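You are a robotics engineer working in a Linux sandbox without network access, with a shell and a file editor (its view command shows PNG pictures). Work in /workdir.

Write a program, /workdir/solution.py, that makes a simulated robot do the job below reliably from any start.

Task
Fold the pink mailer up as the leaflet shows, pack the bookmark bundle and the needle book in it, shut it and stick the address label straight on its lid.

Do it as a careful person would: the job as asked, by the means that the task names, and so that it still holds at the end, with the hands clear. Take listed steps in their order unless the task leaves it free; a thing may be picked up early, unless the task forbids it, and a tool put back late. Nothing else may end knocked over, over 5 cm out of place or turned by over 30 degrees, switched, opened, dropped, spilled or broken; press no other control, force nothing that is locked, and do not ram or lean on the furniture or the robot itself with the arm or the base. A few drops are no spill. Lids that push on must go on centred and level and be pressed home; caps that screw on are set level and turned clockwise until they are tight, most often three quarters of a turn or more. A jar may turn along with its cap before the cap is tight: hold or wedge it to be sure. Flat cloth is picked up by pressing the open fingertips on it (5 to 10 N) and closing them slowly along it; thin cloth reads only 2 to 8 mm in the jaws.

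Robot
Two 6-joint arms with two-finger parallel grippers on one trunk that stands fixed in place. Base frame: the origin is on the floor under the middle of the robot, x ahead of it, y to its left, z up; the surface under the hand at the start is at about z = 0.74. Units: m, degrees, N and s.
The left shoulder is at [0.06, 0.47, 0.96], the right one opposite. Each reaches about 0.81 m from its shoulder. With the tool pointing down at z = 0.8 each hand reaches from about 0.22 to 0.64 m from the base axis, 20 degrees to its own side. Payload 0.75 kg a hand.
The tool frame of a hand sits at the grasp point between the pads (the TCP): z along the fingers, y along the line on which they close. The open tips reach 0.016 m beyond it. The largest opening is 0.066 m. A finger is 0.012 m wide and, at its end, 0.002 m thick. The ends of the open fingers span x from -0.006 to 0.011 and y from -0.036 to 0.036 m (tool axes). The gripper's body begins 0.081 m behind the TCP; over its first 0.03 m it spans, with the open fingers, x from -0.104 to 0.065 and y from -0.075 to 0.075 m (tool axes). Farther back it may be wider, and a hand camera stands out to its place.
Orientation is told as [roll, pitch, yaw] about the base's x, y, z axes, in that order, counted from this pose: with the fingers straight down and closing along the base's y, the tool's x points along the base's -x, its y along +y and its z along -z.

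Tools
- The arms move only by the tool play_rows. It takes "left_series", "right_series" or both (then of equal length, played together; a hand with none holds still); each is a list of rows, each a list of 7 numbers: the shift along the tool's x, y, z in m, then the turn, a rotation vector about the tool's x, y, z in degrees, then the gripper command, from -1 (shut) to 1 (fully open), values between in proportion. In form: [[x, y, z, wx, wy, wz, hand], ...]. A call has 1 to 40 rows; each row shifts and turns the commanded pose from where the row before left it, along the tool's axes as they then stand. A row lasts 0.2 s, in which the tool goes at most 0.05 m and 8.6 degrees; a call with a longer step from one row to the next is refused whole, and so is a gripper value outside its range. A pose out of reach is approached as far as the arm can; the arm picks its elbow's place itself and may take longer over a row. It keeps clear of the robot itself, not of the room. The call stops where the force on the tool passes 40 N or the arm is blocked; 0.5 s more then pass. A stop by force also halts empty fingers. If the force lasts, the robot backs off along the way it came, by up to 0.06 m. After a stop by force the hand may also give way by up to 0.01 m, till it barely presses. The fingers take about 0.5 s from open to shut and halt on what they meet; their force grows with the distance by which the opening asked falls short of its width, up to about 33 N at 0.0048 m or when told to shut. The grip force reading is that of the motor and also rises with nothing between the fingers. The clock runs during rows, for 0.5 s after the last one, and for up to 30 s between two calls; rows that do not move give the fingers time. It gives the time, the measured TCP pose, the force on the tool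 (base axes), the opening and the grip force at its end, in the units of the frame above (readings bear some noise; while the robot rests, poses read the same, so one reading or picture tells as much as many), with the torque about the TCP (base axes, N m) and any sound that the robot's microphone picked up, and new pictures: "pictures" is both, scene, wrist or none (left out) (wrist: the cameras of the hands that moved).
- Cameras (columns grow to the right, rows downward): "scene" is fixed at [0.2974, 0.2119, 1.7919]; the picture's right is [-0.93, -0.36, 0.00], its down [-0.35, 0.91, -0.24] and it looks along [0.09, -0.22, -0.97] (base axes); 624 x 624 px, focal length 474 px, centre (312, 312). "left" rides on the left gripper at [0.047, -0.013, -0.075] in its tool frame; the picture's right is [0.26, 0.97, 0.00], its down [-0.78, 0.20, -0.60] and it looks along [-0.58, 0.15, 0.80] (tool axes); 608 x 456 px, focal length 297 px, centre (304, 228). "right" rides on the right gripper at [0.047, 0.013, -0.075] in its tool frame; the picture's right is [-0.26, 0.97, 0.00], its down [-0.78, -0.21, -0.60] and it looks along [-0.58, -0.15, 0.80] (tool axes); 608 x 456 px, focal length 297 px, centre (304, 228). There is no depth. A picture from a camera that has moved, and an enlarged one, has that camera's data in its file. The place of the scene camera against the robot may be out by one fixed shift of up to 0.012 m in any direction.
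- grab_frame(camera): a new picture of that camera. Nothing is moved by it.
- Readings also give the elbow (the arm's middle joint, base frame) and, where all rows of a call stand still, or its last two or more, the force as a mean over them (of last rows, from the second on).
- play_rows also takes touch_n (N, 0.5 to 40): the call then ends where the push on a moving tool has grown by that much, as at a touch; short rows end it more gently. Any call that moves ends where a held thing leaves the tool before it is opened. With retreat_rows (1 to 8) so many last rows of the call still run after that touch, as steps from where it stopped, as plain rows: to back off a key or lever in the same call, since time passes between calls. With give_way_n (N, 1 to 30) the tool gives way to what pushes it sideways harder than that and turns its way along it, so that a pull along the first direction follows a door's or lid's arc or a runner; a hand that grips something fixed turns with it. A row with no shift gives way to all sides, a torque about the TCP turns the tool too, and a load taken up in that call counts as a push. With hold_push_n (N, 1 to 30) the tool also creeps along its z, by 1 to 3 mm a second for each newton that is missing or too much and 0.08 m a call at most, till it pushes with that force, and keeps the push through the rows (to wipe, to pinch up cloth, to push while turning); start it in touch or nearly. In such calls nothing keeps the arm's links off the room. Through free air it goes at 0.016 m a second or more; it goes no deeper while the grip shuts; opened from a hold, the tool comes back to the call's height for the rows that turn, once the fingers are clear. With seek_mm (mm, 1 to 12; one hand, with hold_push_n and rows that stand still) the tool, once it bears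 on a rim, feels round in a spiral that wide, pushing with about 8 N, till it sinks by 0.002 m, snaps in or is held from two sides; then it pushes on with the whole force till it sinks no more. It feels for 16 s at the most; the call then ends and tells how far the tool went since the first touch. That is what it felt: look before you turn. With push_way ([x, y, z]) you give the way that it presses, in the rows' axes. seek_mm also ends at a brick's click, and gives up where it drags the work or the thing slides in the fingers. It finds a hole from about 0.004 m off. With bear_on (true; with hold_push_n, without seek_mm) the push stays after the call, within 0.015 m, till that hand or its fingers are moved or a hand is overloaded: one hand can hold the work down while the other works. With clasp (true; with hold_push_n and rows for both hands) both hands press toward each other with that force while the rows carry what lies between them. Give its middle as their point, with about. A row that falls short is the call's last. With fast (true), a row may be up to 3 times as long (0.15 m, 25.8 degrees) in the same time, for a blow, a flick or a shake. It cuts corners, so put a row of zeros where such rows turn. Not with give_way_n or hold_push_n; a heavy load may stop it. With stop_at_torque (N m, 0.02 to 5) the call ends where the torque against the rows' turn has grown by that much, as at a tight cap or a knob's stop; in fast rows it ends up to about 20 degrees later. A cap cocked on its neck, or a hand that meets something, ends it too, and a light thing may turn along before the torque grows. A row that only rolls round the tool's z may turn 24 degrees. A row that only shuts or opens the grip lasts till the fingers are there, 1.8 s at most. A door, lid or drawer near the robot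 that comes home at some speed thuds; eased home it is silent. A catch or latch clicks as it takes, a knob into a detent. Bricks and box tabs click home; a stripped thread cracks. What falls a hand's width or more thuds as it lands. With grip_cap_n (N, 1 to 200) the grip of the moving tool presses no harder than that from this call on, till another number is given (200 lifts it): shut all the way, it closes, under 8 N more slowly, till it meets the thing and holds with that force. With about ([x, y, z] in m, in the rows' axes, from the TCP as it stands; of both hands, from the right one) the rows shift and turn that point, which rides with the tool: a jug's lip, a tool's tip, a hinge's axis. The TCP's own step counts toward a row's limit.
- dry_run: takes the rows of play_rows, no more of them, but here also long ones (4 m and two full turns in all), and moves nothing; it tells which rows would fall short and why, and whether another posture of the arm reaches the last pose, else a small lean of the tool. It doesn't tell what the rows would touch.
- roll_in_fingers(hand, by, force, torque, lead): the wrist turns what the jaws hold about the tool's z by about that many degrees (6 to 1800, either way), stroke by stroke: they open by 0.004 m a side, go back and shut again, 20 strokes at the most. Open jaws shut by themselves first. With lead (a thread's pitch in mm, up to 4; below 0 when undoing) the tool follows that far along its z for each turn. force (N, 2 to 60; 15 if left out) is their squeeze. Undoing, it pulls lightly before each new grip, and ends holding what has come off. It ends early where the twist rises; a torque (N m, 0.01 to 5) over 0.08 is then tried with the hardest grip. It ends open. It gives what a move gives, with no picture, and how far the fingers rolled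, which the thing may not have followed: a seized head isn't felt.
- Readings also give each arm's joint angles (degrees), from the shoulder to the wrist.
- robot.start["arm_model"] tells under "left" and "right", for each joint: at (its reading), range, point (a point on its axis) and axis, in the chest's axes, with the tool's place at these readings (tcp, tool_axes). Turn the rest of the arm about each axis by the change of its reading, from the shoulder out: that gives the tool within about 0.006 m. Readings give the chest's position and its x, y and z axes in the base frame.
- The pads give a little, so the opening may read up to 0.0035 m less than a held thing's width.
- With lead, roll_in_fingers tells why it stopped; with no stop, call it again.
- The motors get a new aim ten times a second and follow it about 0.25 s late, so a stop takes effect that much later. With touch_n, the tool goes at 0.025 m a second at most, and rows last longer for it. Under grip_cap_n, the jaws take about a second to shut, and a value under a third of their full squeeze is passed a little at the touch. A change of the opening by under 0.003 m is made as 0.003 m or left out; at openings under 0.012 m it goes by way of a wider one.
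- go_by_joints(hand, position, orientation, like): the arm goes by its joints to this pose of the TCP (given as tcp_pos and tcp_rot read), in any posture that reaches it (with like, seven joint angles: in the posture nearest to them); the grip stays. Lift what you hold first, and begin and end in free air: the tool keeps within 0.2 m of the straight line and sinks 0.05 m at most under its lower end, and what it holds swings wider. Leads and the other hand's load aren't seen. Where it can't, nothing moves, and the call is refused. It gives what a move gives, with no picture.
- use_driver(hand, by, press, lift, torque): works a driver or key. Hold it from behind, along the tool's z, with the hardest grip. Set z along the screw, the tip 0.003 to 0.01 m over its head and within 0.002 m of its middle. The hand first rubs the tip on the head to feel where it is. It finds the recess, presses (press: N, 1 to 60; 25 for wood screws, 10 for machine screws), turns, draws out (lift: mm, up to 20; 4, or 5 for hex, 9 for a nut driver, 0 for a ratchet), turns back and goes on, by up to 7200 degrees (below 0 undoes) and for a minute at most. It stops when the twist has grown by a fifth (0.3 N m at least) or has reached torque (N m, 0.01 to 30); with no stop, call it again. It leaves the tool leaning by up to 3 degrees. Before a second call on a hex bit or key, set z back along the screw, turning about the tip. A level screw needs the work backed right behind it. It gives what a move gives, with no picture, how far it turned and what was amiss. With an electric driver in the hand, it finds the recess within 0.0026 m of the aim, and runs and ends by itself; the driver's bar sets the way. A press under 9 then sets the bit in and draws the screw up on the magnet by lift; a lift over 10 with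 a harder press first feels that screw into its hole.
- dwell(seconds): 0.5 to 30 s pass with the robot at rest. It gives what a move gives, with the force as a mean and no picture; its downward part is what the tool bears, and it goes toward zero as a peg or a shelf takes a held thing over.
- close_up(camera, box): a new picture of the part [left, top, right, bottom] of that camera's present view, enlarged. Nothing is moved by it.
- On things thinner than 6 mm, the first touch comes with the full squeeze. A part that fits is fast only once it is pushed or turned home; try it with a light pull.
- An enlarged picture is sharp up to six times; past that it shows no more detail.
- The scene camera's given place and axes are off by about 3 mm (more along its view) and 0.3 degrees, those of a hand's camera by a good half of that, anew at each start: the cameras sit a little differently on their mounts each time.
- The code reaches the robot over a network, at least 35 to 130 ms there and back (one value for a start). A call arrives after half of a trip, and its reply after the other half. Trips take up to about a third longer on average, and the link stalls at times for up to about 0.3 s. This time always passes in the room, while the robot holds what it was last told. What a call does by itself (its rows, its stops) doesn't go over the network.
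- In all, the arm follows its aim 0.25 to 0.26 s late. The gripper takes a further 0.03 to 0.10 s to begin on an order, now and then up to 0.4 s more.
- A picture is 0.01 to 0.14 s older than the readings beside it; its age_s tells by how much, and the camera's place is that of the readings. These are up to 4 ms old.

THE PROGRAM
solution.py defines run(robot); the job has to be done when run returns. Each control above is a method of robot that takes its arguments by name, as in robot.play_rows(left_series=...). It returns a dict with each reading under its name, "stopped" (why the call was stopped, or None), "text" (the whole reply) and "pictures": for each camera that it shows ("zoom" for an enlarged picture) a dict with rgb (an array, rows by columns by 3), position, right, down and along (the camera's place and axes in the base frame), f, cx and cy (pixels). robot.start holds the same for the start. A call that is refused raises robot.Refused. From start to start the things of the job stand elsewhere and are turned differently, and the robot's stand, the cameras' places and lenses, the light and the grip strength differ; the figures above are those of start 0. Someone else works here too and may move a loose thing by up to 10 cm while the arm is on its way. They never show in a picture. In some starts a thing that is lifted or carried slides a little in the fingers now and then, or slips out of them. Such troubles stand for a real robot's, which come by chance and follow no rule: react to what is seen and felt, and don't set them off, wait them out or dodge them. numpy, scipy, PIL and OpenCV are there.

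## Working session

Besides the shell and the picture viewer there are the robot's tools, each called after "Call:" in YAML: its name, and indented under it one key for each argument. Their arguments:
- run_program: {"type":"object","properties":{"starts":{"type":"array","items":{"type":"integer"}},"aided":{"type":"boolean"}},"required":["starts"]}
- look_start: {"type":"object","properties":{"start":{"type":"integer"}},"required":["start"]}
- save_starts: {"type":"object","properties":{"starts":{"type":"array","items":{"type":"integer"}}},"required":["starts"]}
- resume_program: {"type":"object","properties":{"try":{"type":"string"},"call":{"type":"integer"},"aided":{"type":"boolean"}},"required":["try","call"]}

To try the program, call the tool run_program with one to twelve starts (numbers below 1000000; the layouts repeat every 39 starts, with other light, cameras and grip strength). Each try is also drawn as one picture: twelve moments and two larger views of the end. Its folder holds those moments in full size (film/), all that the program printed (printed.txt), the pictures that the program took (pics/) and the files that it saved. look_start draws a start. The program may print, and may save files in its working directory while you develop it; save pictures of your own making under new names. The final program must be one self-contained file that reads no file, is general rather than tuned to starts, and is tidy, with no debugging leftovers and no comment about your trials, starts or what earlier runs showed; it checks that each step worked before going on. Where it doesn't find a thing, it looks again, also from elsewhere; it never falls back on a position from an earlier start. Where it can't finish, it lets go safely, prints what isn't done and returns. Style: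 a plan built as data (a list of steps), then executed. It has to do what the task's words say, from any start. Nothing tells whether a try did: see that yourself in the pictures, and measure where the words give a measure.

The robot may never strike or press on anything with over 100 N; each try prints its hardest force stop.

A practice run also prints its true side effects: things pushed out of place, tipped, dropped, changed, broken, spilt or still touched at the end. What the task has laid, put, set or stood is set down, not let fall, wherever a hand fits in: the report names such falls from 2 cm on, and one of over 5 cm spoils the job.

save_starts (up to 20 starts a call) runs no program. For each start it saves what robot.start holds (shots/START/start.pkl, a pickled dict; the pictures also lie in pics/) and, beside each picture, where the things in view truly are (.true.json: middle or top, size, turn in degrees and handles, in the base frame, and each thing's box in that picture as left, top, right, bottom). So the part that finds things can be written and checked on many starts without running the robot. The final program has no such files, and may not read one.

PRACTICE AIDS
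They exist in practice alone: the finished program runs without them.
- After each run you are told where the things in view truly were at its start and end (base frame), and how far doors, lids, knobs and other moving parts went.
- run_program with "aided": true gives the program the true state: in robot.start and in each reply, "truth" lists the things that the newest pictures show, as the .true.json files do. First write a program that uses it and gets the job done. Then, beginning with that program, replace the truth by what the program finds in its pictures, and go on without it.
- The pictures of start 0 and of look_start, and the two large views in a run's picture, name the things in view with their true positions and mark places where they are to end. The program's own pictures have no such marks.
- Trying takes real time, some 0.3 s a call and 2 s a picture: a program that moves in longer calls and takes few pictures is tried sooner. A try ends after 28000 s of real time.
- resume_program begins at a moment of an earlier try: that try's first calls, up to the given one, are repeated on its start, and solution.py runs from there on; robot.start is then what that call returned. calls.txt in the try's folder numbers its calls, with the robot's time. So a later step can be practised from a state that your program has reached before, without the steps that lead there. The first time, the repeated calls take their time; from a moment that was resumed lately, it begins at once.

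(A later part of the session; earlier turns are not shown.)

Call:
run_program:
  starts: [110,113,116,119,122,125,128,131,134,137,140,143]
  aided: false

```text
start 110: the program ran to its end; ended at 1215 s after 821 calls; force stops 0; side effects: none; picture: runs/105_start110/film.png
truly, at the start (base frame, m): pink mailer middle [0.362, 0.046, 0.741], turned -95.0 degrees; bookmark bundle middle [0.423, 0.504, 0.753], turned -20.0 degrees; pink mailer inside top [0.366, 0.046, 0.743], turned -95.0 degrees; needle book middle [0.384, 0.406, 0.753], turned -26.0 degrees; address label middle [0.393, -0.313, 0.815], turned -56.0 degrees; white order tray middle [0.402, 0.452, 0.746], turned -22.0 degrees; pink mailer left inner wall middle [0.379, 0.231, 0.741], turned to -0.0 degrees (shut 90.0, open 0.0); pink mailer left wall top middle [0.376, 0.199, 0.741], turned to -0.0 degrees (shut 90.0, open 0.0); pink mailer right front ear middle [0.272, -0.056, 0.741], turned to -0.0 degrees (shut 90.0, open 0.0); pink mailer front wall middle [0.281, 0.054, 0.741], turned to 0.0 degrees (shut 90.0, open 0.0); pink mailer left outer wall middle [0.373, 0.166, 0.741], turned to -0.0 degrees (shut 90.0, open 0.0); pink mailer right outer wall middle [0.351, -0.074, 0.741], turned to -0.0 degrees (shut 90.0, open 0.0); pink mailer left front ear middle [0.293, 0.163, 0.741], turned to -0.0 degrees (shut 90.0, open 0.0); pink mailer right wall top middle [0.348, -0.107, 0.741], turned to -0.0 degrees (shut 90.0, open 0.0); pink mailer right inner wall middle [0.345, -0.138, 0.741], turned to -0.0 degrees (shut 90.0, open 0.0); pink mailer left back ear middle [0.451, 0.148, 0.741], turned to 0.0 degrees (shut 90.0, open 0.0)
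truly, at the end (base frame, m): pink mailer middle [0.34, -0.016, 0.741], turned -78.0 degrees; address label middle [0.343, -0.035, 0.8], turned -78.0 degrees; white order tray middle [0.402, 0.452, 0.746], turned -22.0 degrees; label feeder middle [0.433, -0.286, 0.777], turned -56.0 degrees; pink mailer right wall top middle [0.358, -0.101, 0.8], turned to 93.3 degrees (shut 90.0, open 0.0); pink mailer right front ear middle [0.329, -0.107, 0.77], turned to 89.4 degrees (shut 90.0, open 0.0); pink mailer left wall top middle [0.322, 0.07, 0.8], turned to 93.0 degrees (shut 90.0, open 0.0); pink mailer right outer wall middle [0.358, -0.105, 0.771], turned to 89.5 degrees (shut 90.0, open 0.0); pink mailer right inner wall middle [0.357, -0.098, 0.771], turned to 86.0 degrees (shut 90.0, open 0.0); pink mailer left outer wall middle [0.321, 0.074, 0.771], turned to 89.5 degrees (shut 90.0, open 0.0); pink mailer right lid wing middle [0.357, -0.091, 0.777], turned to 94.5 degrees (shut 90.0, open 0.0); pink mailer left inner wall middle [0.322, 0.067, 0.771], turned to 86.3 degrees (shut 90.0, open 0.0); pink mailer left front ear middle [0.293, 0.064, 0.77], turned to 89.4 degrees (shut 90.0, open 0.0); pink mailer left lid wing middle [0.325, 0.061, 0.777], turned to 94.6 degrees (shut 90.0, open 0.0); yellow t-shirt middle [0.6, -0.529, 0.78], its own corners (two of the hem, then the upper outer ends) [[0.587, -0.56, 0.751], [0.597, -0.502, 0.747], [0.571, -0.444, 0.746], [0.654, -0.58, 0.746]], the middle of its top edge [0.604, -0.487, 0.791], 17% lying open; pink mailer front wall middle [0.289, -0.026, 0.771], turned to 89.3 degrees (shut 90.0, open 0.0)
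truly, parts that move: pink mailer left inner wall turns from 90 (shut) to 0 (open) degrees: -0 at the start, -0 to 113.4 on the way, 86.3 at the end; pink mailer left wall top turns from 90 (shut) to 0 (open) degrees: -0 at the start, -0.5 to 97.8 on the way, 93 at the end; pink mailer right front ear turns from 90 (shut) to 0 (open) degrees: -0 at the start, -45.7 to 160.3 on the way, 89.4 at the end; pink mailer front wall turns from 90 (shut) to 0 (open) degrees: 0 at the start, 0 to 151.2 on the way, 89.3 at the end; pink mailer left outer wall turns from 90 (shut) to 0 (open) degrees: -0 at the start, -7.3 to 90.5 on the way, 89.5 at the end; pink mailer right outer wall turns from 90 (shut) to 0 (open) degrees: -0 at the start, -8 to 90.6 on the way, 89.5 at the end; pink mailer left front ear turns from 90 (shut) to 0 (open) degrees: -0 at the start, -46.4 to 161.8 on the way, 89.4 at the end; pink mailer right wall top turns from 90 (shut) to 0 (open) degrees: -0 at the start, -0.2 to 98.4 on the way, 93.3 at the end
Done: find the things.
Done: raise the back wall.
Done: stand the back wall up.
Done: raise the front wall.
Done: stand the front wall up.
Done: fold the left front ear in.
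Done: fold the left back ear in.
Done: raise the left side.
Done: roll the left side in and lock it.
Done: fold the right front ear in.
Done: fold the right back ear in.
Done: raise the right side.
Done: roll the right side in and lock it.
Done: bend the tuck flap.
Done: fold the right wing in.
Done: fold the left wing in.
Done: set the mailer out for packing.
Done: pack the bookmark bundle.
Done: pack the needle book.
Done: shut the lid.
Done: peel the label off its feeder.
Done: lay the label on the lid.
Done: let go of the label.
Done: rub the label down.
Done: take the hands away.

start 113: the program ran to its end; ended at 1239 s after 885 calls; force stops 0; side effects: none; picture: runs/105_start113/film.png
truly, at the start (base frame, m): pink mailer middle [0.302, 0.072, 0.741], turned -119.0 degrees; bookmark bundle middle [0.317, 0.386, 0.753], turned 142.0 degrees; pink mailer inside top [0.305, 0.07, 0.743], turned -119.0 degrees; needle book middle [0.385, 0.466, 0.753], turned 136.0 degrees; address label middle [0.365, -0.264, 0.815], turned -77.0 degrees; pink mailer right back ear middle [0.318, -0.063, 0.741], turned to 0.0 degrees (shut 90.0, open 0.0); pink mailer right outer wall middle [0.243, -0.033, 0.741], turned to -0.0 degrees (shut 90.0, open 0.0); pink mailer right wall top middle [0.227, -0.062, 0.741], turned to -0.0 degrees (shut 90.0, open 0.0); white order tray middle [0.353, 0.428, 0.746], turned 140.0 degrees; pink mailer back wall middle [0.373, 0.032, 0.741], turned to -0.0 degrees (shut 90.0, open 0.0); pink mailer right inner wall middle [0.211, -0.09, 0.741], turned to -0.0 degrees (shut 90.0, open 0.0); pink mailer right front ear middle [0.179, 0.015, 0.741], turned to -0.0 degrees (shut 90.0, open 0.0); pink mailer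 right lid wing middle [0.393, -0.095, 0.741], turned to 0.0 degrees (shut 90.0, open 0.0); pink mailer front wall middle [0.231, 0.111, 0.741], turned to 0.0 degrees (shut 90.0, open 0.0); pink mailer lid middle [0.442, -0.006, 0.741], turned to -0.0 degrees (shut 90.0, open 0.0); pink mailer left back ear middle [0.425, 0.129, 0.741], turned to 0.0 degrees (shut 90.0, open 0.0)
truly, at the end (base frame, m): address label middle [0.385, 0.025, 0.8], turned -84.0 degrees; white order tray middle [0.35, 0.429, 0.746], turned 138.0 degrees; label feeder middle [0.412, -0.253, 0.777], turned -77.0 degrees; pink mailer left wall top middle [0.366, 0.127, 0.8], turned to 93.5 degrees (shut 90.0, open 0.0); yellow t-shirt middle [0.55, -0.53, 0.78], its own corners (two of the hem, then the upper outer ends) [[0.537, -0.56, 0.751], [0.546, -0.502, 0.747], [0.521, -0.444, 0.746], [0.604, -0.58, 0.746]], the middle of its top edge [0.554, -0.487, 0.791], 17% lying open; pink mailer left outer wall middle [0.365, 0.13, 0.771], turned to 89.5 degrees (shut 90.0, open 0.0); pink mailer left front ear middle [0.337, 0.122, 0.77], turned to 89.4 degrees (shut 90.0, open 0.0); pink mailer left inner wall middle [0.367, 0.123, 0.771], turned to 85.8 degrees (shut 90.0, open 0.0); pink mailer left lid wing middle [0.369, 0.118, 0.777], turned to 93.8 degrees (shut 90.0, open 0.0); pink mailer right front ear middle [0.37, -0.051, 0.77], turned to 89.4 degrees (shut 90.0, open 0.0); pink mailer right wall top middle [0.399, -0.045, 0.8], turned to 92.8 degrees (shut 90.0, open 0.0); pink mailer lid middle [0.383, 0.041, 0.798], turned to 91.5 degrees (shut 90.0, open 0.0); pink mailer right outer wall middle [0.399, -0.049, 0.771], turned to 89.5 degrees (shut 90.0, open 0.0); pink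 mailer front wall middle [0.331, 0.031, 0.771], turned to 89.2 degrees (shut 90.0, open 0.0); pink mailer tuck flap middle [0.334, 0.032, 0.77], turned to 88.1 degrees (shut 90.0, open 0.0); pink mailer right inner wall middle [0.398, -0.041, 0.772], turned to 86.5 degrees (shut 90.0, open 0.0)
truly, parts that move: pink mailer right back ear turns from 90 (shut) to 0 (open) degrees: 0 at the start, -58.8 to 163.6 on the way, 89.7 at the end; pink mailer right outer wall turns from 90 (shut) to 0 (open) degrees: -0 at the start, -7.3 to 90.6 on the way, 89.5 at the end; pink mailer right wall top turns from 90 (shut) to 0 (open) degrees: -0 at the start, -0.2 to 98.3 on the way, 92.8 at the end; pink mailer back wall turns from 90 (shut) to 0 (open) degrees: -0 at the start, -0.1 to 154.9 on the way, 91.2 at the end; pink mailer right inner wall turns from 90 (shut) to 0 (open) degrees: -0 at the start, -0 to 110.8 on the way, 86.5 at the end; pink mailer right front ear turns from 90 (shut) to 0 (open) degrees: -0 at the start, -42.3 to 159.5 on the way, 89.4 at the end; pink mailer right lid wing turns from 90 (shut) to 0 (open) degrees: 0 at the start, -2.3 to 159.4 on the way, 92.1 at the end; pink mailer front wall turns from 90 (shut) to 0 (open) degrees: 0 at the start, 0 to 150.3 on the way, 89.2 at the end
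Done: find the things.
Done: raise the back wall.
Done: stand the back wall up.
Done: raise the front wall.
Done: stand the front wall up.
Done: fold the left front ear in.
Done: fold the left back ear in.
Done: raise the left side.
Done: roll the left side in and lock it.
Done: fold the right front ear in.
Done: fold the right back ear in.
Done: raise the right side.
Done: roll the right side in and lock it.
Done: bend the tuck flap.
Done: fold the right wing in.
Done: fold the left wing in.
Done: set the mailer out for packing.
Done: pack the bookmark bundle.
Done: pack the needle book.
Done: shut the lid.
Done: peel the label off its feeder.
Done: lay the label on the lid.
Done: let go of the label.
Done: rub the label down.
Done: take the hands away.

start 116: the program ran to its end; ended at 1218 s after 869 calls; force stops 0; side effects: none; picture: runs/105_start116/film.png
truly, at the start (base frame, m): pink mailer middle [0.347, 0.043, 0.741], turned -109.0 degrees; bookmark bundle middle [0.467, 0.479, 0.753], turned -46.0 degrees; pink mailer inside top [0.351, 0.042, 0.743], turned -109.0 degrees; needle book middle [0.389, 0.409, 0.753], turned -52.0 degrees; address label middle [0.4, -0.295, 0.815], turned -89.0 degrees; pink mailer right front ear middle [0.237, -0.036, 0.741], turned to -0.0 degrees (shut 90.0, open 0.0); pink mailer right outer wall middle [0.309, -0.071, 0.741], turned to -0.0 degrees (shut 90.0, open 0.0); pink mailer front wall middle [0.271, 0.069, 0.741], turned to 0.0 degrees (shut 90.0, open 0.0); pink mailer right wall top middle [0.298, -0.102, 0.741], turned to -0.0 degrees (shut 90.0, open 0.0); pink mailer right inner wall middle [0.288, -0.133, 0.741], turned to -0.0 degrees (shut 90.0, open 0.0); pink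 mailer right back ear middle [0.388, -0.087, 0.741], turned to 0.0 degrees (shut 90.0, open 0.0); pink mailer back wall middle [0.424, 0.017, 0.741], turned to -0.0 degrees (shut 90.0, open 0.0); pink mailer left front ear middle [0.307, 0.173, 0.741], turned to -0.0 degrees (shut 90.0, open 0.0); pink mailer left outer wall middle [0.386, 0.157, 0.741], turned to -0.0 degrees (shut 90.0, open 0.0); pink mailer left inner wall middle [0.406, 0.219, 0.741], turned to -0.0 degrees (shut 90.0, open 0.0); pink mailer right lid wing middle [0.467, -0.104, 0.741], turned to 0.0 degrees (shut 90.0, open 0.0)
truly, at the end (base frame, m): pink mailer middle [0.373, 0.041, 0.741], turned -79.0 degrees; address label middle [0.375, 0.021, 0.8], turned -82.0 degrees; white order tray middle [0.426, 0.442, 0.746], turned -48.0 degrees; label feeder middle [0.445, -0.296, 0.777], turned -88.0 degrees; pink mailer left wall top middle [0.357, 0.127, 0.8], turned to 93.2 degrees (shut 90.0, open 0.0); pink mailer left outer wall middle [0.356, 0.13, 0.771], turned to 89.5 degrees (shut 90.0, open 0.0); pink mailer left front ear middle [0.328, 0.121, 0.77], turned to 89.5 degrees (shut 90.0, open 0.0); pink mailer left inner wall middle [0.358, 0.123, 0.771], turned to 86.1 degrees (shut 90.0, open 0.0); pink mailer left lid wing middle [0.36, 0.118, 0.777], turned to 94.0 degrees (shut 90.0, open 0.0); yellow t-shirt middle [0.6, -0.529, 0.78], its own corners (two of the hem, then the upper outer ends) [[0.587, -0.56, 0.751], [0.597, -0.502, 0.747], [0.571, -0.444, 0.746], [0.654, -0.58, 0.746]], the middle of its top edge [0.604, -0.487, 0.791], 17% lying open; pink mailer right front ear middle [0.36, -0.051, 0.77], turned to 89.5 degrees (shut 90.0, open 0.0); pink mailer right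 wall top middle [0.389, -0.046, 0.8], turned to 93.4 degrees (shut 90.0, open 0.0); pink mailer lid middle [0.373, 0.041, 0.798], turned to 91.5 degrees (shut 90.0, open 0.0); pink mailer right outer wall middle [0.39, -0.049, 0.771], turned to 89.5 degrees (shut 90.0, open 0.0); pink mailer right inner wall middle [0.388, -0.042, 0.771], turned to 85.9 degrees (shut 90.0, open 0.0); pink mailer front wall middle [0.322, 0.031, 0.771], turned to 89.3 degrees (shut 90.0, open 0.0)
truly, parts that move: pink mailer right front ear turns from 90 (shut) to 0 (open) degrees: -0 at the start, -40.9 to 160.7 on the way, 89.5 at the end; pink mailer right outer wall turns from 90 (shut) to 0 (open) degrees: -0 at the start, -8.2 to 90.6 on the way, 89.5 at the end; pink mailer front wall turns from 90 (shut) to 0 (open) degrees: 0 at the start, 0 to 149.9 on the way, 89.3 at the end; pink mailer right wall top turns from 90 (shut) to 0 (open) degrees: -0 at the start, -0.3 to 98.2 on the way, 93.4 at the end; pink mailer right inner wall turns from 90 (shut) to 0 (open) degrees: -0 at the start, -0 to 112.6 on the way, 85.9 at the end; pink mailer right back ear turns from 90 (shut) to 0 (open) degrees: 0 at the start, -56.9 to 162.5 on the way, 89.5 at the end; pink mailer back wall turns from 90 (shut) to 0 (open) degrees: -0 at the start, -0.1 to 154.4 on the way, 91.2 at the end; pink mailer left front ear turns from 90 (shut) to 0 (open) degrees: -0 at the start, -41.7 to 165.1 on the way, 89.5 at the end
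Done: find the things.
Done: raise the back wall.
Done: stand the back wall up.
Done: raise the front wall.
Done: stand the front wall up.
Done: fold the left front ear in.
Done: fold the left back ear in.
Done: raise the left side.
Done: roll the left side in and lock it.
Done: fold the right front ear in.
Done: fold the right back ear in.
Done: raise the right side.
Done: roll the right side in and lock it.
Done: bend the tuck flap.
Done: fold the right wing in.
Done: fold the left wing in.
Done: set the mailer out for packing.
Done: pack the bookmark bundle.
Done: pack the needle book.
Done: shut the lid.
Done: peel the label off its feeder.
Done: lay the label on the lid.
Done: let go of the label.
Done: rub the label down.
Done: take the hands away.

start 119: the program ran to its end; ended at 1323 s after 912 calls; force stops 0; side effects: none; picture: runs/105_start119/film.png
truly, at the start (base frame, m): pink mailer middle [0.287, -0.028, 0.741], turned -96.0 degrees; bookmark bundle middle [0.384, 0.261, 0.753], turned 139.0 degrees; pink mailer inside top [0.291, -0.028, 0.743], turned -96.0 degrees; needle book middle [0.455, 0.338, 0.753], turned 133.0 degrees; address label middle [0.384, -0.386, 0.815], turned -76.0 degrees; pink mailer left inner wall middle [0.305, 0.157, 0.741], turned to -0.0 degrees (shut 90.0, open 0.0); pink mailer left wall top middle [0.302, 0.125, 0.741], turned to -0.0 degrees (shut 90.0, open 0.0); pink mailer left outer wall middle [0.299, 0.092, 0.741], turned to -0.0 degrees (shut 90.0, open 0.0); pink mailer left back ear middle [0.377, 0.074, 0.741], turned to 0.0 degrees (shut 90.0, open 0.0); pink mailer left front ear middle [0.219, 0.089, 0.741], turned to -0.0 degrees (shut 90.0, open 0.0); pink mailer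 right outer wall middle [0.275, -0.148, 0.741], turned to -0.0 degrees (shut 90.0, open 0.0); pink mailer right front ear middle [0.197, -0.129, 0.741], turned to -0.0 degrees (shut 90.0, open 0.0); pink mailer right wall top middle [0.272, -0.18, 0.741], turned to -0.0 degrees (shut 90.0, open 0.0); white order tray middle [0.421, 0.301, 0.746], turned 137.0 degrees; pink mailer front wall middle [0.207, -0.02, 0.741], turned to 0.0 degrees (shut 90.0, open 0.0); pink mailer right back ear middle [0.355, -0.145, 0.741], turned to 0.0 degrees (shut 90.0, open 0.0)
truly, at the end (base frame, m): address label middle [0.343, 0.028, 0.8], turned -83.0 degrees; label feeder middle [0.431, -0.375, 0.777], turned -76.0 degrees; white order tray middle [0.422, 0.302, 0.746], turned 138.0 degrees; pink mailer left wall top middle [0.33, 0.134, 0.8], turned to 92.9 degrees (shut 90.0, open 0.0); pink mailer left outer wall middle [0.329, 0.137, 0.771], turned to 89.5 degrees (shut 90.0, open 0.0); pink mailer left front ear middle [0.301, 0.13, 0.77], turned to 89.4 degrees (shut 90.0, open 0.0); pink mailer left inner wall middle [0.33, 0.13, 0.771], turned to 86.4 degrees (shut 90.0, open 0.0); pink mailer left lid wing middle [0.332, 0.124, 0.777], turned to 94.1 degrees (shut 90.0, open 0.0); yellow t-shirt middle [0.55, -0.63, 0.78], its own corners (two of the hem, then the upper outer ends) [[0.537, -0.66, 0.751], [0.546, -0.602, 0.747], [0.521, -0.544, 0.746], [0.604, -0.68, 0.746]], the middle of its top edge [0.554, -0.587, 0.791], 17% lying open; pink mailer lid middle [0.34, 0.047, 0.798], turned to 91.5 degrees (shut 90.0, open 0.0); pink mailer right wall top middle [0.35, -0.04, 0.8], turned to 93.5 degrees (shut 90.0, open 0.0); pink mailer back wall middle [0.39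, 0.052, 0.771], turned to 91.2 degrees (shut 90.0, open 0.0); pink mailer tuck flap middle [0.291, 0.041, 0.77], turned to 88.1 degrees (shut 90.0, open 0.0); pink mailer front wall middle [0.288, 0.041, 0.771], turned to 89.3 degrees (shut 90.0, open 0.0); pink mailer right front ear middle [0.321, -0.044, 0.77], turned to 89.4 degrees (shut 90.0, open 0.0); pink mailer right outer wall middle [0.35, -0.044, 0.771], turned to 89.5 degrees (shut 90.0, open 0.0)
truly, parts that move: pink mailer left inner wall turns from 90 (shut) to 0 (open) degrees: -0 at the start, -0 to 118.2 on the way, 86.4 at the end; pink mailer left wall top turns from 90 (shut) to 0 (open) degrees: -0 at the start, -0.6 to 95.7 on the way, 92.9 at the end; pink mailer left outer wall turns from 90 (shut) to 0 (open) degrees: -0 at the start, -4.5 to 90.4 on the way, 89.5 at the end; pink mailer left back ear turns from 90 (shut) to 0 (open) degrees: 0 at the start, -57 to 152.5 on the way, 89.5 at the end; pink mailer left front ear turns from 90 (shut) to 0 (open) degrees: -0 at the start, -27.9 to 160.3 on the way, 89.4 at the end; pink mailer right outer wall turns from 90 (shut) to 0 (open) degrees: -0 at the start, -9.5 to 90.9 on the way, 89.5 at the end; pink mailer right front ear turns from 90 (shut) to 0 (open) degrees: -0 at the start, -27.5 to 159.5 on the way, 89.4 at the end; pink mailer right wall top turns from 90 (shut) to 0 (open) degrees: -0 at the start, -0.4 to 98.5 on the way, 93.5 at the end
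Done: find the things.
Done: raise the back wall.
Done: stand the back wall up.
Done: raise the front wall.
Done: stand the front wall up.
Done: fold the left front ear in.
Done: fold the left back ear in.
Done: raise the left side.
Done: roll the left side in and lock it.
Done: fold the right front ear in.
Done: fold the right back ear in.
Done: raise the right side.
Done: roll the right side in and lock it.
Done: bend the tuck flap.
Done: fold the right wing in.
Done: fold the left wing in.
Done: set the mailer out for packing.
Done: pack the bookmark bundle.
Done: pack the needle book.
Done: shut the lid.
Done: peel the label off its feeder.
Done: lay the label on the lid.
Done: let go of the label.
Done: rub the label down.
Done: take the hands away.

start 122: the program ran to its end; ended at 1287 s after 873 calls; force stops 0; side effects: none; picture: runs/105_start122/film.png
truly, at the start (base frame, m): pink mailer middle [0.324, -0.048, 0.741], turned -97.0 degrees; bookmark bundle middle [0.48, 0.352, 0.753], turned 5.0 degrees; pink mailer inside top [0.328, -0.049, 0.743], turned -97.0 degrees; needle book middle [0.486, 0.247, 0.753], turned -1.0 degrees; address label middle [0.393, -0.4, 0.815], turned -56.0 degrees; pink mailer left wall top middle [0.342, 0.104, 0.741], turned to -0.0 degrees (shut 90.0, open 0.0); pink mailer left inner wall middle [0.346, 0.136, 0.741], turned to -0.0 degrees (shut 90.0, open 0.0); pink mailer left outer wall middle [0.338, 0.071, 0.741], turned to -0.0 degrees (shut 90.0, open 0.0); pink mailer left front ear middle [0.258, 0.071, 0.741], turned to -0.0 degrees (shut 90.0, open 0.0); pink mailer left back ear middle [0.416, 0.051, 0.741], turned to 0.0 degrees (shut 90.0, open 0.0); pink mailer right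 outer wall middle [0.309, -0.168, 0.741], turned to -0.0 degrees (shut 90.0, open 0.0); pink mailer right wall top middle [0.305, -0.2, 0.741], turned to -0.0 degrees (shut 90.0, open 0.0); pink mailer right back ear middle [0.389, -0.167, 0.741], turned to 0.0 degrees (shut 90.0, open 0.0); pink mailer right front ear middle [0.231, -0.148, 0.741], turned to -0.0 degrees (shut 90.0, open 0.0); pink mailer right inner wall middle [0.301, -0.232, 0.741], turned to -0.0 degrees (shut 90.0, open 0.0); pink mailer back wall middle [0.404, -0.058, 0.741], turned to -0.0 degrees (shut 90.0, open 0.0)
truly, at the end (base frame, m): address label middle [0.364, 0.027, 0.8], turned -80.0 degrees; label feeder middle [0.433, -0.373, 0.777], turned -56.0 degrees; white order tray middle [0.483, 0.297, 0.746], turned 3.0 degrees; pink mailer left wall top middle [0.345, 0.131, 0.8], turned to 93.0 degrees (shut 90.0, open 0.0); pink mailer left outer wall middle [0.345, 0.134, 0.771], turned to 89.5 degrees (shut 90.0, open 0.0); pink mailer left inner wall middle [0.346, 0.127, 0.771], turned to 86.3 degrees (shut 90.0, open 0.0); pink mailer left front ear middle [0.316, 0.125, 0.77], turned to 89.4 degrees (shut 90.0, open 0.0); pink mailer left lid wing middle [0.348, 0.121, 0.777], turned to 95.4 degrees (shut 90.0, open 0.0); yellow t-shirt middle [0.55, -0.63, 0.78], its own corners (two of the hem, then the upper outer ends) [[0.537, -0.66, 0.751], [0.546, -0.602, 0.747], [0.521, -0.544, 0.746], [0.604, -0.68, 0.746]], the middle of its top edge [0.554, -0.587, 0.791], 17% lying open; pink mailer lid middle [0.363, 0.045, 0.798], turned to 91.5 degrees (shut 90.0, open 0.0); pink mailer back wall middle [0.413, 0.055, 0.771], turned to 91.2 degrees (shut 90.0, open 0.0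); pink mailer tuck flap middle [0.315, 0.035, 0.77], turned to 88.1 degrees (shut 90.0, open 0.0); pink mailer front wall middle [0.312, 0.034, 0.771], turned to 89.3 degrees (shut 90.0, open 0.0); pink mailer right front ear middle [0.352, -0.047, 0.77], turned to 89.4 degrees (shut 90.0, open 0.0); pink mailer right wall top middle [0.38, -0.041, 0.8], turned to 91.8 degrees (shut 90.0, open 0.0); pink mailer right outer wall middle [0.381, -0.044, 0.771], turned to 89.5 degrees (shut 90.0, open 0.0)
truly, parts that move: pink mailer left wall top turns from 90 (shut) to 0 (open) degrees: -0 at the start, -0.7 to 98 on the way, 93 at the end; pink mailer left inner wall turns from 90 (shut) to 0 (open) degrees: -0 at the start, -0 to 115.4 on the way, 86.3 at the end; pink mailer left outer wall turns from 90 (shut) to 0 (open) degrees: -0 at the start, -4.6 to 90.6 on the way, 89.5 at the end; pink mailer left front ear turns from 90 (shut) to 0 (open) degrees: -0 at the start, -42.8 to 165.7 on the way, 89.4 at the end; pink mailer left back ear turns from 90 (shut) to 0 (open) degrees: 0 at the start, -47.4 to 161.2 on the way, 89.5 at the end; pink mailer right outer wall turns from 90 (shut) to 0 (open) degrees: -0 at the start, -3.9 to 90.6 on the way, 89.5 at the end; pink mailer right wall top turns from 90 (shut) to 0 (open) degrees: -0 at the start, -0.5 to 98.5 on the way, 91.8 at the end; pink mailer right back ear turns from 90 (shut) to 0 (open) degrees: 0 at the start, -47.4 to 164.5 on the way, 89.5 at the end
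Done: find the things.
Done: raise the back wall.
Done: stand the back wall up.
Done: raise the front wall.
Done: stand the front wall up.
Done: fold the left front ear in.
Done: fold the left back ear in.
Done: raise the left side.
Done: roll the left side in and lock it.
Done: fold the right front ear in.
Done: fold the right back ear in.
Done: raise the right side.
Done: roll the right side in and lock it.
Done: bend the tuck flap.
Done: fold the right wing in.
Done: fold the left wing in.
Done: set the mailer out for packing.
Done: pack the bookmark bundle.
Done: pack the needle book.
Done: shut the lid.
Done: peel the label off its feeder.
Done: lay the label on the lid.
Done: let go of the label.
Done: rub the label down.
Done: take the hands away.

start 125: the program ran to its end; ended at 1319 s after 891 calls; force stops 0; side effects: none; picture: runs/105_start125/film.png
truly, at the start (base frame, m): pink mailer middle [0.382, -0.066, 0.741], turned -112.0 degrees; bookmark bundle middle [0.411, 0.293, 0.753], turned 145.0 degrees; pink mailer inside top [0.385, -0.067, 0.743], turned -112.0 degrees; needle book middle [0.475, 0.376, 0.753], turned 139.0 degrees; address label middle [0.44, -0.378, 0.815], turned -112.0 degrees; white order tray middle [0.445, 0.336, 0.746], turned 143.0 degrees; pink mailer left inner wall middle [0.452, 0.106, 0.741], turned to -0.0 degrees (shut 90.0, open 0.0); pink mailer front wall middle [0.307, -0.035, 0.741], turned to 0.0 degrees (shut 90.0, open 0.0); pink mailer right outer wall middle [0.336, -0.177, 0.741], turned to -0.0 degrees (shut 90.0, open 0.0); pink mailer right front ear middle [0.266, -0.137, 0.741], turned to -0.0 degrees (shut 90.0, open 0.0); pink mailer left wall top middle [0.44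, 0.076, 0.741], turned to -0.0 degrees (shut 90.0, open 0.0); pink mailer right wall top middle [0.323, -0.208, 0.741], turned to -0.0 degrees (shut 90.0, open 0.0); pink mailer back wall middle [0.457, -0.097, 0.741], turned to -0.0 degrees (shut 90.0, open 0.0); pink mailer right back ear middle [0.413, -0.198, 0.741], turned to 0.0 degrees (shut 90.0, open 0.0); pink mailer right inner wall middle [0.311, -0.237, 0.741], turned to -0.0 degrees (shut 90.0, open 0.0); pink mailer left front ear middle [0.35, 0.066, 0.741], turned to -0.0 degrees (shut 90.0, open 0.0)
truly, at the end (base frame, m): pink mailer middle [0.356, 0.031, 0.741], turned -81.0 degrees; address label middle [0.358, 0.011, 0.8], turned -80.0 degrees; white order tray middle [0.444, 0.337, 0.746], turned 143.0 degrees; label feeder middle [0.485, -0.397, 0.777], turned -112.0 degrees; pink mailer left wall top middle [0.342, 0.117, 0.8], turned to 93.4 degrees (shut 90.0, open 0.0); pink mailer left outer wall middle [0.342, 0.121, 0.771], turned to 89.5 degrees (shut 90.0, open 0.0); pink mailer left front ear middle [0.313, 0.113, 0.77], turned to 89.4 degrees (shut 90.0, open 0.0); pink mailer left inner wall middle [0.343, 0.114, 0.771], turned to 85.9 degrees (shut 90.0, open 0.0); pink mailer left lid wing middle [0.345, 0.108, 0.777], turned to 93.7 degrees (shut 90.0, open 0.0); pink mailer right wall top middle [0.37, -0.056, 0.8], turned to 93.4 degrees (shut 90.0, open 0.0); pink mailer right front ear middle [0.341, -0.06, 0.77], turned to 89.4 degrees (shut 90.0, open 0.0); pink mailer right outer wall middle [0.371, -0.059, 0.771], turned to 89.5 degrees (shut 90.0, open 0.0); pink mailer right inner wall middle [0.37, -0.052, 0.771], turned to 85.9 degrees (shut 90.0, open 0.0);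 pink mailer lid middle [0.357, 0.031, 0.798], turned to 91.5 degrees (shut 90.0, open 0.0); pink mailer right lid wing middle [0.37, -0.047, 0.777], turned to 91.9 degrees (shut 90.0, open 0.0); yellow t-shirt middle [0.6, -0.63, 0.78], its own corners (two of the hem, then the upper outer ends) [[0.587, -0.66, 0.751], [0.596, -0.602, 0.747], [0.571, -0.544, 0.746], [0.654, -0.68, 0.746]], the middle of its top edge [0.604, -0.587, 0.791], 17% lying open
truly, parts that move: pink mailer left inner wall turns from 90 (shut) to 0 (open) degrees: -0 at the start, -0 to 109.9 on the way, 85.9 at the end; pink mailer front wall turns from 90 (shut) to 0 (open) degrees: 0 at the start, 0 to 146.8 on the way, 89.3 at the end; pink mailer right outer wall turns from 90 (shut) to 0 (open) degrees: -0 at the start, -7.3 to 90.6 on the way, 89.5 at the end; pink mailer right front ear turns from 90 (shut) to 0 (open) degrees: -0 at the start, -27.9 to 164 on the way, 89.4 at the end; pink mailer left wall top turns from 90 (shut) to 0 (open) degrees: -0 at the start, -0.7 to 98.3 on the way, 93.4 at the end; pink mailer right wall top turns from 90 (shut) to 0 (open) degrees: -0 at the start, -0.4 to 98.3 on the way, 93.4 at the end; pink mailer back wall turns from 90 (shut) to 0 (open) degrees: -0 at the start, -0.1 to 155.5 on the way, 91.2 at the end; pink mailer right back ear turns from 90 (shut) to 0 (open) degrees: 0 at the start, -60.7 to 164.3 on the way, 89.5 at the end
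Done: find the things.
Done: raise the back wall.
Done: stand the back wall up.
Done: raise the front wall.
Done: stand the front wall up.
Done: fold the left front ear in.
Done: fold the left back ear in.
Done: raise the left side.
Done: roll the left side in and lock it.
Done: fold the right front ear in.
Done: fold the right back ear in.
Done: raise the right side.
Done: roll the right side in and lock it.
Done: bend the tuck flap.
Done: fold the right wing in.
Done: fold the left wing in.
Done: set the mailer out for packing.
Done: pack the bookmark bundle.
Done: pack the needle book.
Done: shut the lid.
Done: peel the label off its feeder.
Done: lay the label on the lid.
Done: let go of the label.
Done: rub the label down.
Done: take the hands away.

start 128: the program ran to its end; ended at 1273 s after 913 calls; force stops 0; side effects: none; picture: runs/105_start128/film.png
truly, at the start (base frame, m): pink mailer middle [0.3, -0.016, 0.741], turned -98.0 degrees; bookmark bundle middle [0.323, 0.403, 0.753], turned 0.0 degrees; pink mailer inside top [0.304, -0.016, 0.743], turned -98.0 degrees; needle book middle [0.319, 0.298, 0.753], turned -6.0 degrees; address label middle [0.37, -0.407, 0.815], turned -89.0 degrees; pink mailer left inner wall middle [0.326, 0.168, 0.741], turned to -0.0 degrees (shut 90.0, open 0.0); pink mailer left wall top middle [0.321, 0.136, 0.741], turned to -0.0 degrees (shut 90.0, open 0.0); pink mailer left outer wall middle [0.317, 0.103, 0.741], turned to -0.0 degrees (shut 90.0, open 0.0); pink mailer left back ear middle [0.394, 0.082, 0.741], turned to 0.0 degrees (shut 90.0, open 0.0); white order tray middle [0.321, 0.348, 0.746], turned -2.0 degrees; pink mailer right outer wall middle [0.283, -0.135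, 0.741], turned to -0.0 degrees (shut 90.0, open 0.0); pink mailer right wall top middle [0.279, -0.168, 0.741], turned to -0.0 degrees (shut 90.0, open 0.0); pink mailer left front ear middle [0.237, 0.104, 0.741], turned to -0.0 degrees (shut 90.0, open 0.0); pink mailer right front ear middle [0.206, -0.114, 0.741], turned to -0.0 degrees (shut 90.0, open 0.0); pink mailer right back ear middle [0.363, -0.136, 0.741], turned to 0.0 degrees (shut 90.0, open 0.0); pink mailer right inner wall middle [0.274, -0.199, 0.741], turned to -0.0 degrees (shut 90.0, open 0.0)
truly, at the end (base frame, m): pink mailer middle [0.388, 0.04, 0.741], turned -79.0 degrees; address label middle [0.394, 0.02, 0.8], turned -79.0 degrees; label feeder middle [0.419, -0.407, 0.777], turned -89.0 degrees; white order tray middle [0.321, 0.348, 0.746], turned -2.0 degrees; pink mailer left wall top middle [0.371, 0.126, 0.8], turned to 93.0 degrees (shut 90.0, open 0.0); pink mailer left outer wall middle [0.37, 0.129, 0.771], turned to 89.5 degrees (shut 90.0, open 0.0); pink mailer left front ear middle [0.342, 0.12, 0.77], turned to 89.4 degrees (shut 90.0, open 0.0); pink mailer left inner wall middle [0.372, 0.122, 0.771], turned to 86.3 degrees (shut 90.0, open 0.0); pink mailer left lid wing middle [0.374, 0.116, 0.777], turned to 95.0 degrees (shut 90.0, open 0.0); yellow t-shirt middle [0.55, -0.63, 0.78], its own corners (two of the hem, then the upper outer ends) [[0.537, -0.66, 0.751], [0.546, -0.602, 0.747], [0.521, -0.544, 0.746], [0.604, -0.68, 0.746]], the middle of its top edge [0.554, -0.587, 0.791], 17% lying open; pink mailer right wall top middle [0.404, -0.046, 0.8], turned to 93.5 degrees (shut 90.0, open 0.0); pink mailer right front ear middle [0.376, -0.052, 0.77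], turned to 89.4 degrees (shut 90.0, open 0.0); pink mailer right outer wall middle [0.405, -0.05, 0.771], turned to 89.5 degrees (shut 90.0, open 0.0); pink mailer lid middle [0.388, 0.04, 0.798], turned to 91.5 degrees (shut 90.0, open 0.0); pink mailer right inner wall middle [0.404, -0.043, 0.771], turned to 85.8 degrees (shut 90.0, open 0.0); pink mailer right lid wing middle [0.404, -0.037, 0.777], turned to 93.9 degrees (shut 90.0, open 0.0)
truly, parts that move: pink mailer left inner wall turns from 90 (shut) to 0 (open) degrees: -0 at the start, -0 to 113.7 on the way, 86.3 at the end; pink mailer left wall top turns from 90 (shut) to 0 (open) degrees: -0 at the start, -0.6 to 98.2 on the way, 93 at the end; pink mailer left outer wall turns from 90 (shut) to 0 (open) degrees: -0 at the start, -5 to 90.6 on the way, 89.5 at the end; pink mailer left back ear turns from 90 (shut) to 0 (open) degrees: 0 at the start, -57.7 to 160.9 on the way, 89.5 at the end; pink mailer right outer wall turns from 90 (shut) to 0 (open) degrees: -0 at the start, -7.6 to 90.6 on the way, 89.5 at the end; pink mailer right wall top turns from 90 (shut) to 0 (open) degrees: -0 at the start, -0.3 to 98.7 on the way, 93.5 at the end; pink mailer left front ear turns from 90 (shut) to 0 (open) degrees: -0 at the start, -43.2 to 165.4 on the way, 89.4 at the end; pink mailer right front ear turns from 90 (shut) to 0 (open) degrees: -0 at the start, -42.6 to 162.4 on the way, 89.4 at the end
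Done: find the things.
Done: raise the back wall.
Done: stand the back wall up.
Done: raise the front wall.
Done: stand the front wall up.
Done: fold the left front ear in.
Done: fold the left back ear in.
Done: raise the left side.
Done: roll the left side in and lock it.
Done: fold the right front ear in.
Done: fold the right back ear in.
Done: raise the right side.
Done: roll the right side in and lock it.
Done: bend the tuck flap.
Done: fold the right wing in.
Done: fold the left wing in.
Done: set the mailer out for packing.
Done: pack the bookmark bundle.
Done: pack the needle book.
Done: shut the lid.
Done: peel the label off its feeder.
Done: lay the label on the lid.
Done: let go of the label.
Done: rub the label down.
Done: take the hands away.

start 131: the program ran to its end; ended at 1227 s after 886 calls; force stops 0; side effects: none; picture: runs/105_start131/film.png
truly, at the start (base frame, m): pink mailer middle [0.363, -0.047, 0.741], turned -75.0 degrees; bookmark bundle middle [0.364, 0.319, 0.753], turned 113.0 degrees; pink mailer inside top [0.366, -0.046, 0.743], turned -75.0 degrees; needle book middle [0.462, 0.357, 0.753], turned 107.0 degrees; address label middle [0.379, -0.325, 0.815], turned -86.0 degrees; pink mailer right outer wall middle [0.393, -0.163, 0.741], turned to -0.0 degrees (shut 90.0, open 0.0); pink mailer right wall top middle [0.402, -0.195, 0.741], turned to -0.0 degrees (shut 90.0, open 0.0); pink mailer right inner wall middle [0.41, -0.226, 0.741], turned to -0.0 degrees (shut 90.0, open 0.0); pink mailer right front ear middle [0.314, -0.173, 0.741], turned to -0.0 degrees (shut 90.0, open 0.0); pink mailer right back ear middle [0.468, -0.133, 0.741], turned to 0.0 degrees (shut 90.0, open 0.0);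 label feeder middle [0.427, -0.322, 0.777], turned -86.0 degrees; white order tray middle [0.416, 0.339, 0.746], turned 111.0 degrees; pink mailer left inner wall middle [0.315, 0.132, 0.741], turned to -0.0 degrees (shut 90.0, open 0.0); pink mailer front wall middle [0.285, -0.067, 0.741], turned to 0.0 degrees (shut 90.0, open 0.0); pink mailer left wall top middle [0.323, 0.102, 0.741], turned to -0.0 degrees (shut 90.0, open 0.0); pink mailer back wall middle [0.441, -0.026, 0.741], turned to -0.0 degrees (shut 90.0, open 0.0)
truly, at the end (base frame, m): pink mailer middle [0.373, 0.053, 0.741], turned -77.0 degrees; address label middle [0.376, 0.037, 0.8], turned -76.0 degrees; label feeder middle [0.426, -0.322, 0.777], turned -86.0 degrees; white order tray middle [0.416, 0.339, 0.746], turned 111.0 degrees; pink mailer left wall top middle [0.354, 0.139, 0.8], turned to 92.2 degrees (shut 90.0, open 0.0); pink mailer left outer wall middle [0.353, 0.142, 0.771], turned to 89.5 degrees (shut 90.0, open 0.0); pink mailer left front ear middle [0.325, 0.132, 0.77], turned to 89.4 degrees (shut 90.0, open 0.0); pink mailer left inner wall middle [0.354, 0.135, 0.772], turned to 87.1 degrees (shut 90.0, open 0.0); pink mailer left lid wing middle [0.357, 0.129, 0.777], turned to 95.5 degrees (shut 90.0, open 0.0); pink mailer lid middle [0.374, 0.053, 0.798], turned to 91.5 degrees (shut 90.0, open 0.0); yellow t-shirt middle [0.6, -0.579, 0.78], its own corners (two of the hem, then the upper outer ends) [[0.587, -0.61, 0.751], [0.597, -0.552, 0.747], [0.571, -0.494, 0.746], [0.654, -0.63, 0.746]], the middle of its top edge [0.604, -0.537, 0.791], 17% lying open; pink mailer back wall middle [0.423, 0.065, 0.771], turned to 91.2 degrees (shut 90.0, open 0.0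); pink mailer tuck flap middle [0.326, 0.042, 0.77], turned to 88.1 degrees (shut 90.0, open 0.0); pink mailer front wall middle [0.323, 0.042, 0.771], turned to 89.3 degrees (shut 90.0, open 0.0); pink mailer right front ear middle [0.364, -0.039, 0.77], turned to 89.4 degrees (shut 90.0, open 0.0); pink mailer right wall top middle [0.393, -0.032, 0.8], turned to 93.4 degrees (shut 90.0, open 0.0)
truly, parts that move: pink mailer right outer wall turns from 90 (shut) to 0 (open) degrees: -0 at the start, -5.9 to 90.6 on the way, 89.5 at the end; pink mailer right wall top turns from 90 (shut) to 0 (open) degrees: -0 at the start, -0.4 to 98.3 on the way, 93.4 at the end; pink mailer right inner wall turns from 90 (shut) to 0 (open) degrees: -0 at the start, -0 to 118.9 on the way, 85.9 at the end; pink mailer right front ear turns from 90 (shut) to 0 (open) degrees: -0 at the start, -31.4 to 162.3 on the way, 89.4 at the end; pink mailer right back ear turns from 90 (shut) to 0 (open) degrees: 0 at the start, -57.8 to 164.9 on the way, 89.5 at the end; pink mailer left inner wall turns from 90 (shut) to 0 (open) degrees: -0 at the start, -0 to 118.2 on the way, 87.1 at the end; pink mailer front wall turns from 90 (shut) to 0 (open) degrees: 0 at the start, 0 to 147.7 on the way, 89.3 at the end; pink mailer left wall top turns from 90 (shut) to 0 (open) degrees: -0 at the start, -0.5 to 96.9 on the way, 92.2 at the end
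Done: find the things.
Done: raise the back wall.
Done: stand the back wall up.
Done: raise the front wall.
Done: stand the front wall up.
Done: fold the left front ear in.
Done: fold the left back ear in.
Done: raise the left side.
Done: roll the left side in and lock it.
Done: fold the right front ear in.
Done: fold the right back ear in.
Done: raise the right side.
Done: roll the right side in and lock it.
Done: bend the tuck flap.
Done: fold the right wing in.
Done: fold the left wing in.
Done: set the mailer out for packing.
Done: pack the bookmark bundle.
Done: pack the needle book.
Done: shut the lid.
Done: peel the label off its feeder.
Done: lay the label on the lid.
Done: let go of the label.
Done: rub the label down.
Done: take the hands away.

start 134: the program ran to its end; ended at 1370 s after 977 calls; force stops 0; side effects: none; picture: runs/105_start134/film.png
truly, at the start (base frame, m): pink mailer middle [0.367, 0.027, 0.741], turned -118.0 degrees; bookmark bundle middle [0.383, 0.322, 0.753], turned 177.0 degrees; pink mailer inside top [0.371, 0.025, 0.743], turned -118.0 degrees; needle book middle [0.392, 0.427, 0.753], turned 171.0 degrees; address label middle [0.378, -0.294, 0.815], turned -82.0 degrees; white order tray middle [0.388, 0.377, 0.746], turned 175.0 degrees; pink mailer right outer wall middle [0.311, -0.08, 0.741], turned to -0.0 degrees (shut 90.0, open 0.0); pink mailer right back ear middle [0.386, -0.107, 0.741], turned to 0.0 degrees (shut 90.0, open 0.0); pink mailer right wall top middle [0.296, -0.109, 0.741], turned to -0.0 degrees (shut 90.0, open 0.0); pink mailer back wall middle [0.439, -0.011, 0.741], turned to -0.0 degrees (shut 90.0, open 0.0); pink mailer right front ear middle [0.246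, -0.033, 0.741], turned to -0.0 degrees (shut 90.0, open 0.0); pink mailer right inner wall middle [0.281, -0.137, 0.741], turned to 0.0 degrees (shut 90.0, open 0.0); pink mailer front wall middle [0.296, 0.065, 0.741], turned to 0.0 degrees (shut 90.0, open 0.0); pink mailer right lid wing middle [0.462, -0.137, 0.741], turned to 0.0 degrees (shut 90.0, open 0.0); pink mailer left inner wall middle [0.453, 0.191, 0.741], turned to -0.0 degrees (shut 90.0, open 0.0); pink mailer lid middle [0.509, -0.048, 0.741], turned to -0.0 degrees (shut 90.0, open 0.0)
truly, at the end (base frame, m): pink mailer middle [0.382, 0.053, 0.741], turned -80.0 degrees; address label middle [0.385, 0.036, 0.8], turned -79.0 degrees; white order tray middle [0.388, 0.377, 0.746], turned 175.0 degrees; label feeder middle [0.425, -0.289, 0.777], turned -82.0 degrees; pink mailer left wall top middle [0.367, 0.139, 0.8], turned to 93.5 degrees (shut 90.0, open 0.0); pink mailer left outer wall middle [0.366, 0.143, 0.771], turned to 89.5 degrees (shut 90.0, open 0.0); pink mailer left front ear middle [0.338, 0.134, 0.77], turned to 89.4 degrees (shut 90.0, open 0.0); pink mailer left inner wall middle [0.367, 0.136, 0.771], turned to 85.8 degrees (shut 90.0, open 0.0); pink mailer left lid wing middle [0.37, 0.13, 0.777], turned to 93.9 degrees (shut 90.0, open 0.0); yellow t-shirt middle [0.6, -0.529, 0.78], its own corners (two of the hem, then the upper outer ends) [[0.587, -0.56, 0.751], [0.597, -0.502, 0.747], [0.571, -0.444, 0.746], [0.654, -0.58, 0.746]], the middle of its top edge [0.604, -0.487, 0.791], 17% lying open; pink mailer lid middle [0.383, 0.053, 0.798], turned to 91.5 degrees (shut 90.0, open 0.0); pink mailer front wall middle [0.331, 0.044, 0.771], turned to 89.3 degrees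 (shut 90.0, open 0.0); pink mailer tuck flap middle [0.334, 0.045, 0.77], turned to 88.1 degrees (shut 90.0, open 0.0); pink mailer back wall middle [0.432, 0.062, 0.771], turned to 91.2 degrees (shut 90.0, open 0.0); pink mailer right front ear middle [0.369, -0.038, 0.77], turned to 89.4 degrees (shut 90.0, open 0.0); pink mailer right wall top middle [0.398, -0.033, 0.8], turned to 93.6 degrees (shut 90.0, open 0.0)
truly, parts that move: pink mailer right outer wall turns from 90 (shut) to 0 (open) degrees: -0 at the start, -8.1 to 90.5 on the way, 89.5 at the end; pink mailer right back ear turns from 90 (shut) to 0 (open) degrees: 0 at the start, -58.1 to 162 on the way, 89.5 at the end; pink mailer right wall top turns from 90 (shut) to 0 (open) degrees: -0 at the start, -0.1 to 98.3 on the way, 93.6 at the end; pink mailer back wall turns from 90 (shut) to 0 (open) degrees: -0 at the start, -0.2 to 154.7 on the way, 91.2 at the end; pink mailer right front ear turns from 90 (shut) to 0 (open) degrees: -0 at the start, -34.7 to 164.7 on the way, 89.4 at the end; pink mailer right inner wall turns from 90 (shut) to 0 (open) degrees: 0 at the start, 0 to 116.2 on the way, 85.7 at the end; pink mailer front wall turns from 90 (shut) to 0 (open) degrees: 0 at the start, 0 to 148.4 on the way, 89.3 at the end; pink mailer right lid wing turns from 90 (shut) to 0 (open) degrees: 0 at the start, -1.3 to 162.8 on the way, 95.1 at the end
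Done: find the things.
Done: raise the back wall.
Done: stand the back wall up.
Done: raise the front wall.
Done: stand the front wall up.
Done: fold the left front ear in.
Done: fold the left back ear in.
Done: raise the left side.
Done: roll the left side in and lock it.
Done: fold the right front ear in.
Done: fold the right back ear in.
Done: raise the right side.
Done: roll the right side in and lock it.
Done: bend the tuck flap.
Done: fold the right wing in.
Done: fold the left wing in.
Done: set the mailer out for packing.
Done: pack the bookmark bundle.
Done: pack the needle book.
Done: shut the lid.
Done: peel the label off its feeder.
Done: lay the label on the lid.
Done: let go of the label.
Done: rub the label down.
Done: take the hands away.

start 137: the program ran to its end; ended at 1399 s after 960 calls; force stops 0; side effects: none; picture: runs/105_start137/film.png
truly, at the start (base frame, m): pink mailer middle [0.366, 0.015, 0.741], turned -72.0 degrees; bookmark bundle middle [0.486, 0.392, 0.753], turned -174.0 degrees; pink mailer inside top [0.369, 0.016, 0.743], turned -72.0 degrees; needle book middle [0.479, 0.497, 0.753], turned 180.0 degrees; address label middle [0.368, -0.288, 0.815], turned -74.0 degrees; pink mailer front wall middle [0.289, -0.01, 0.741], turned to 0.0 degrees (shut 90.0, open 0.0); pink mailer right front ear middle [0.323, -0.114, 0.741], turned to -0.0 degrees (shut 90.0, open 0.0); pink mailer right outer wall middle [0.402, -0.1, 0.741], turned to -0.0 degrees (shut 90.0, open 0.0); pink mailer left inner wall middle [0.309, 0.191, 0.741], turned to -0.0 degrees (shut 90.0, open 0.0); pink mailer left front ear middle [0.256, 0.095, 0.741], turned to -0.0 degrees (shut 90.0, open 0.0); pink mailer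 right wall top middle [0.412, -0.131, 0.741], turned to -0.0 degrees (shut 90.0, open 0.0); pink mailer left wall top middle [0.319, 0.161, 0.741], turned to -0.0 degrees (shut 90.0, open 0.0); pink mailer right inner wall middle [0.422, -0.161, 0.741], turned to -0.0 degrees (shut 90.0, open 0.0); pink mailer left outer wall middle [0.329, 0.13, 0.741], turned to -0.0 degrees (shut 90.0, open 0.0); pink mailer back wall middle [0.443, 0.04, 0.741], turned to -0.0 degrees (shut 90.0, open 0.0); pink mailer left back ear middle [0.408, 0.144, 0.741], turned to 0.0 degrees (shut 90.0, open 0.0)
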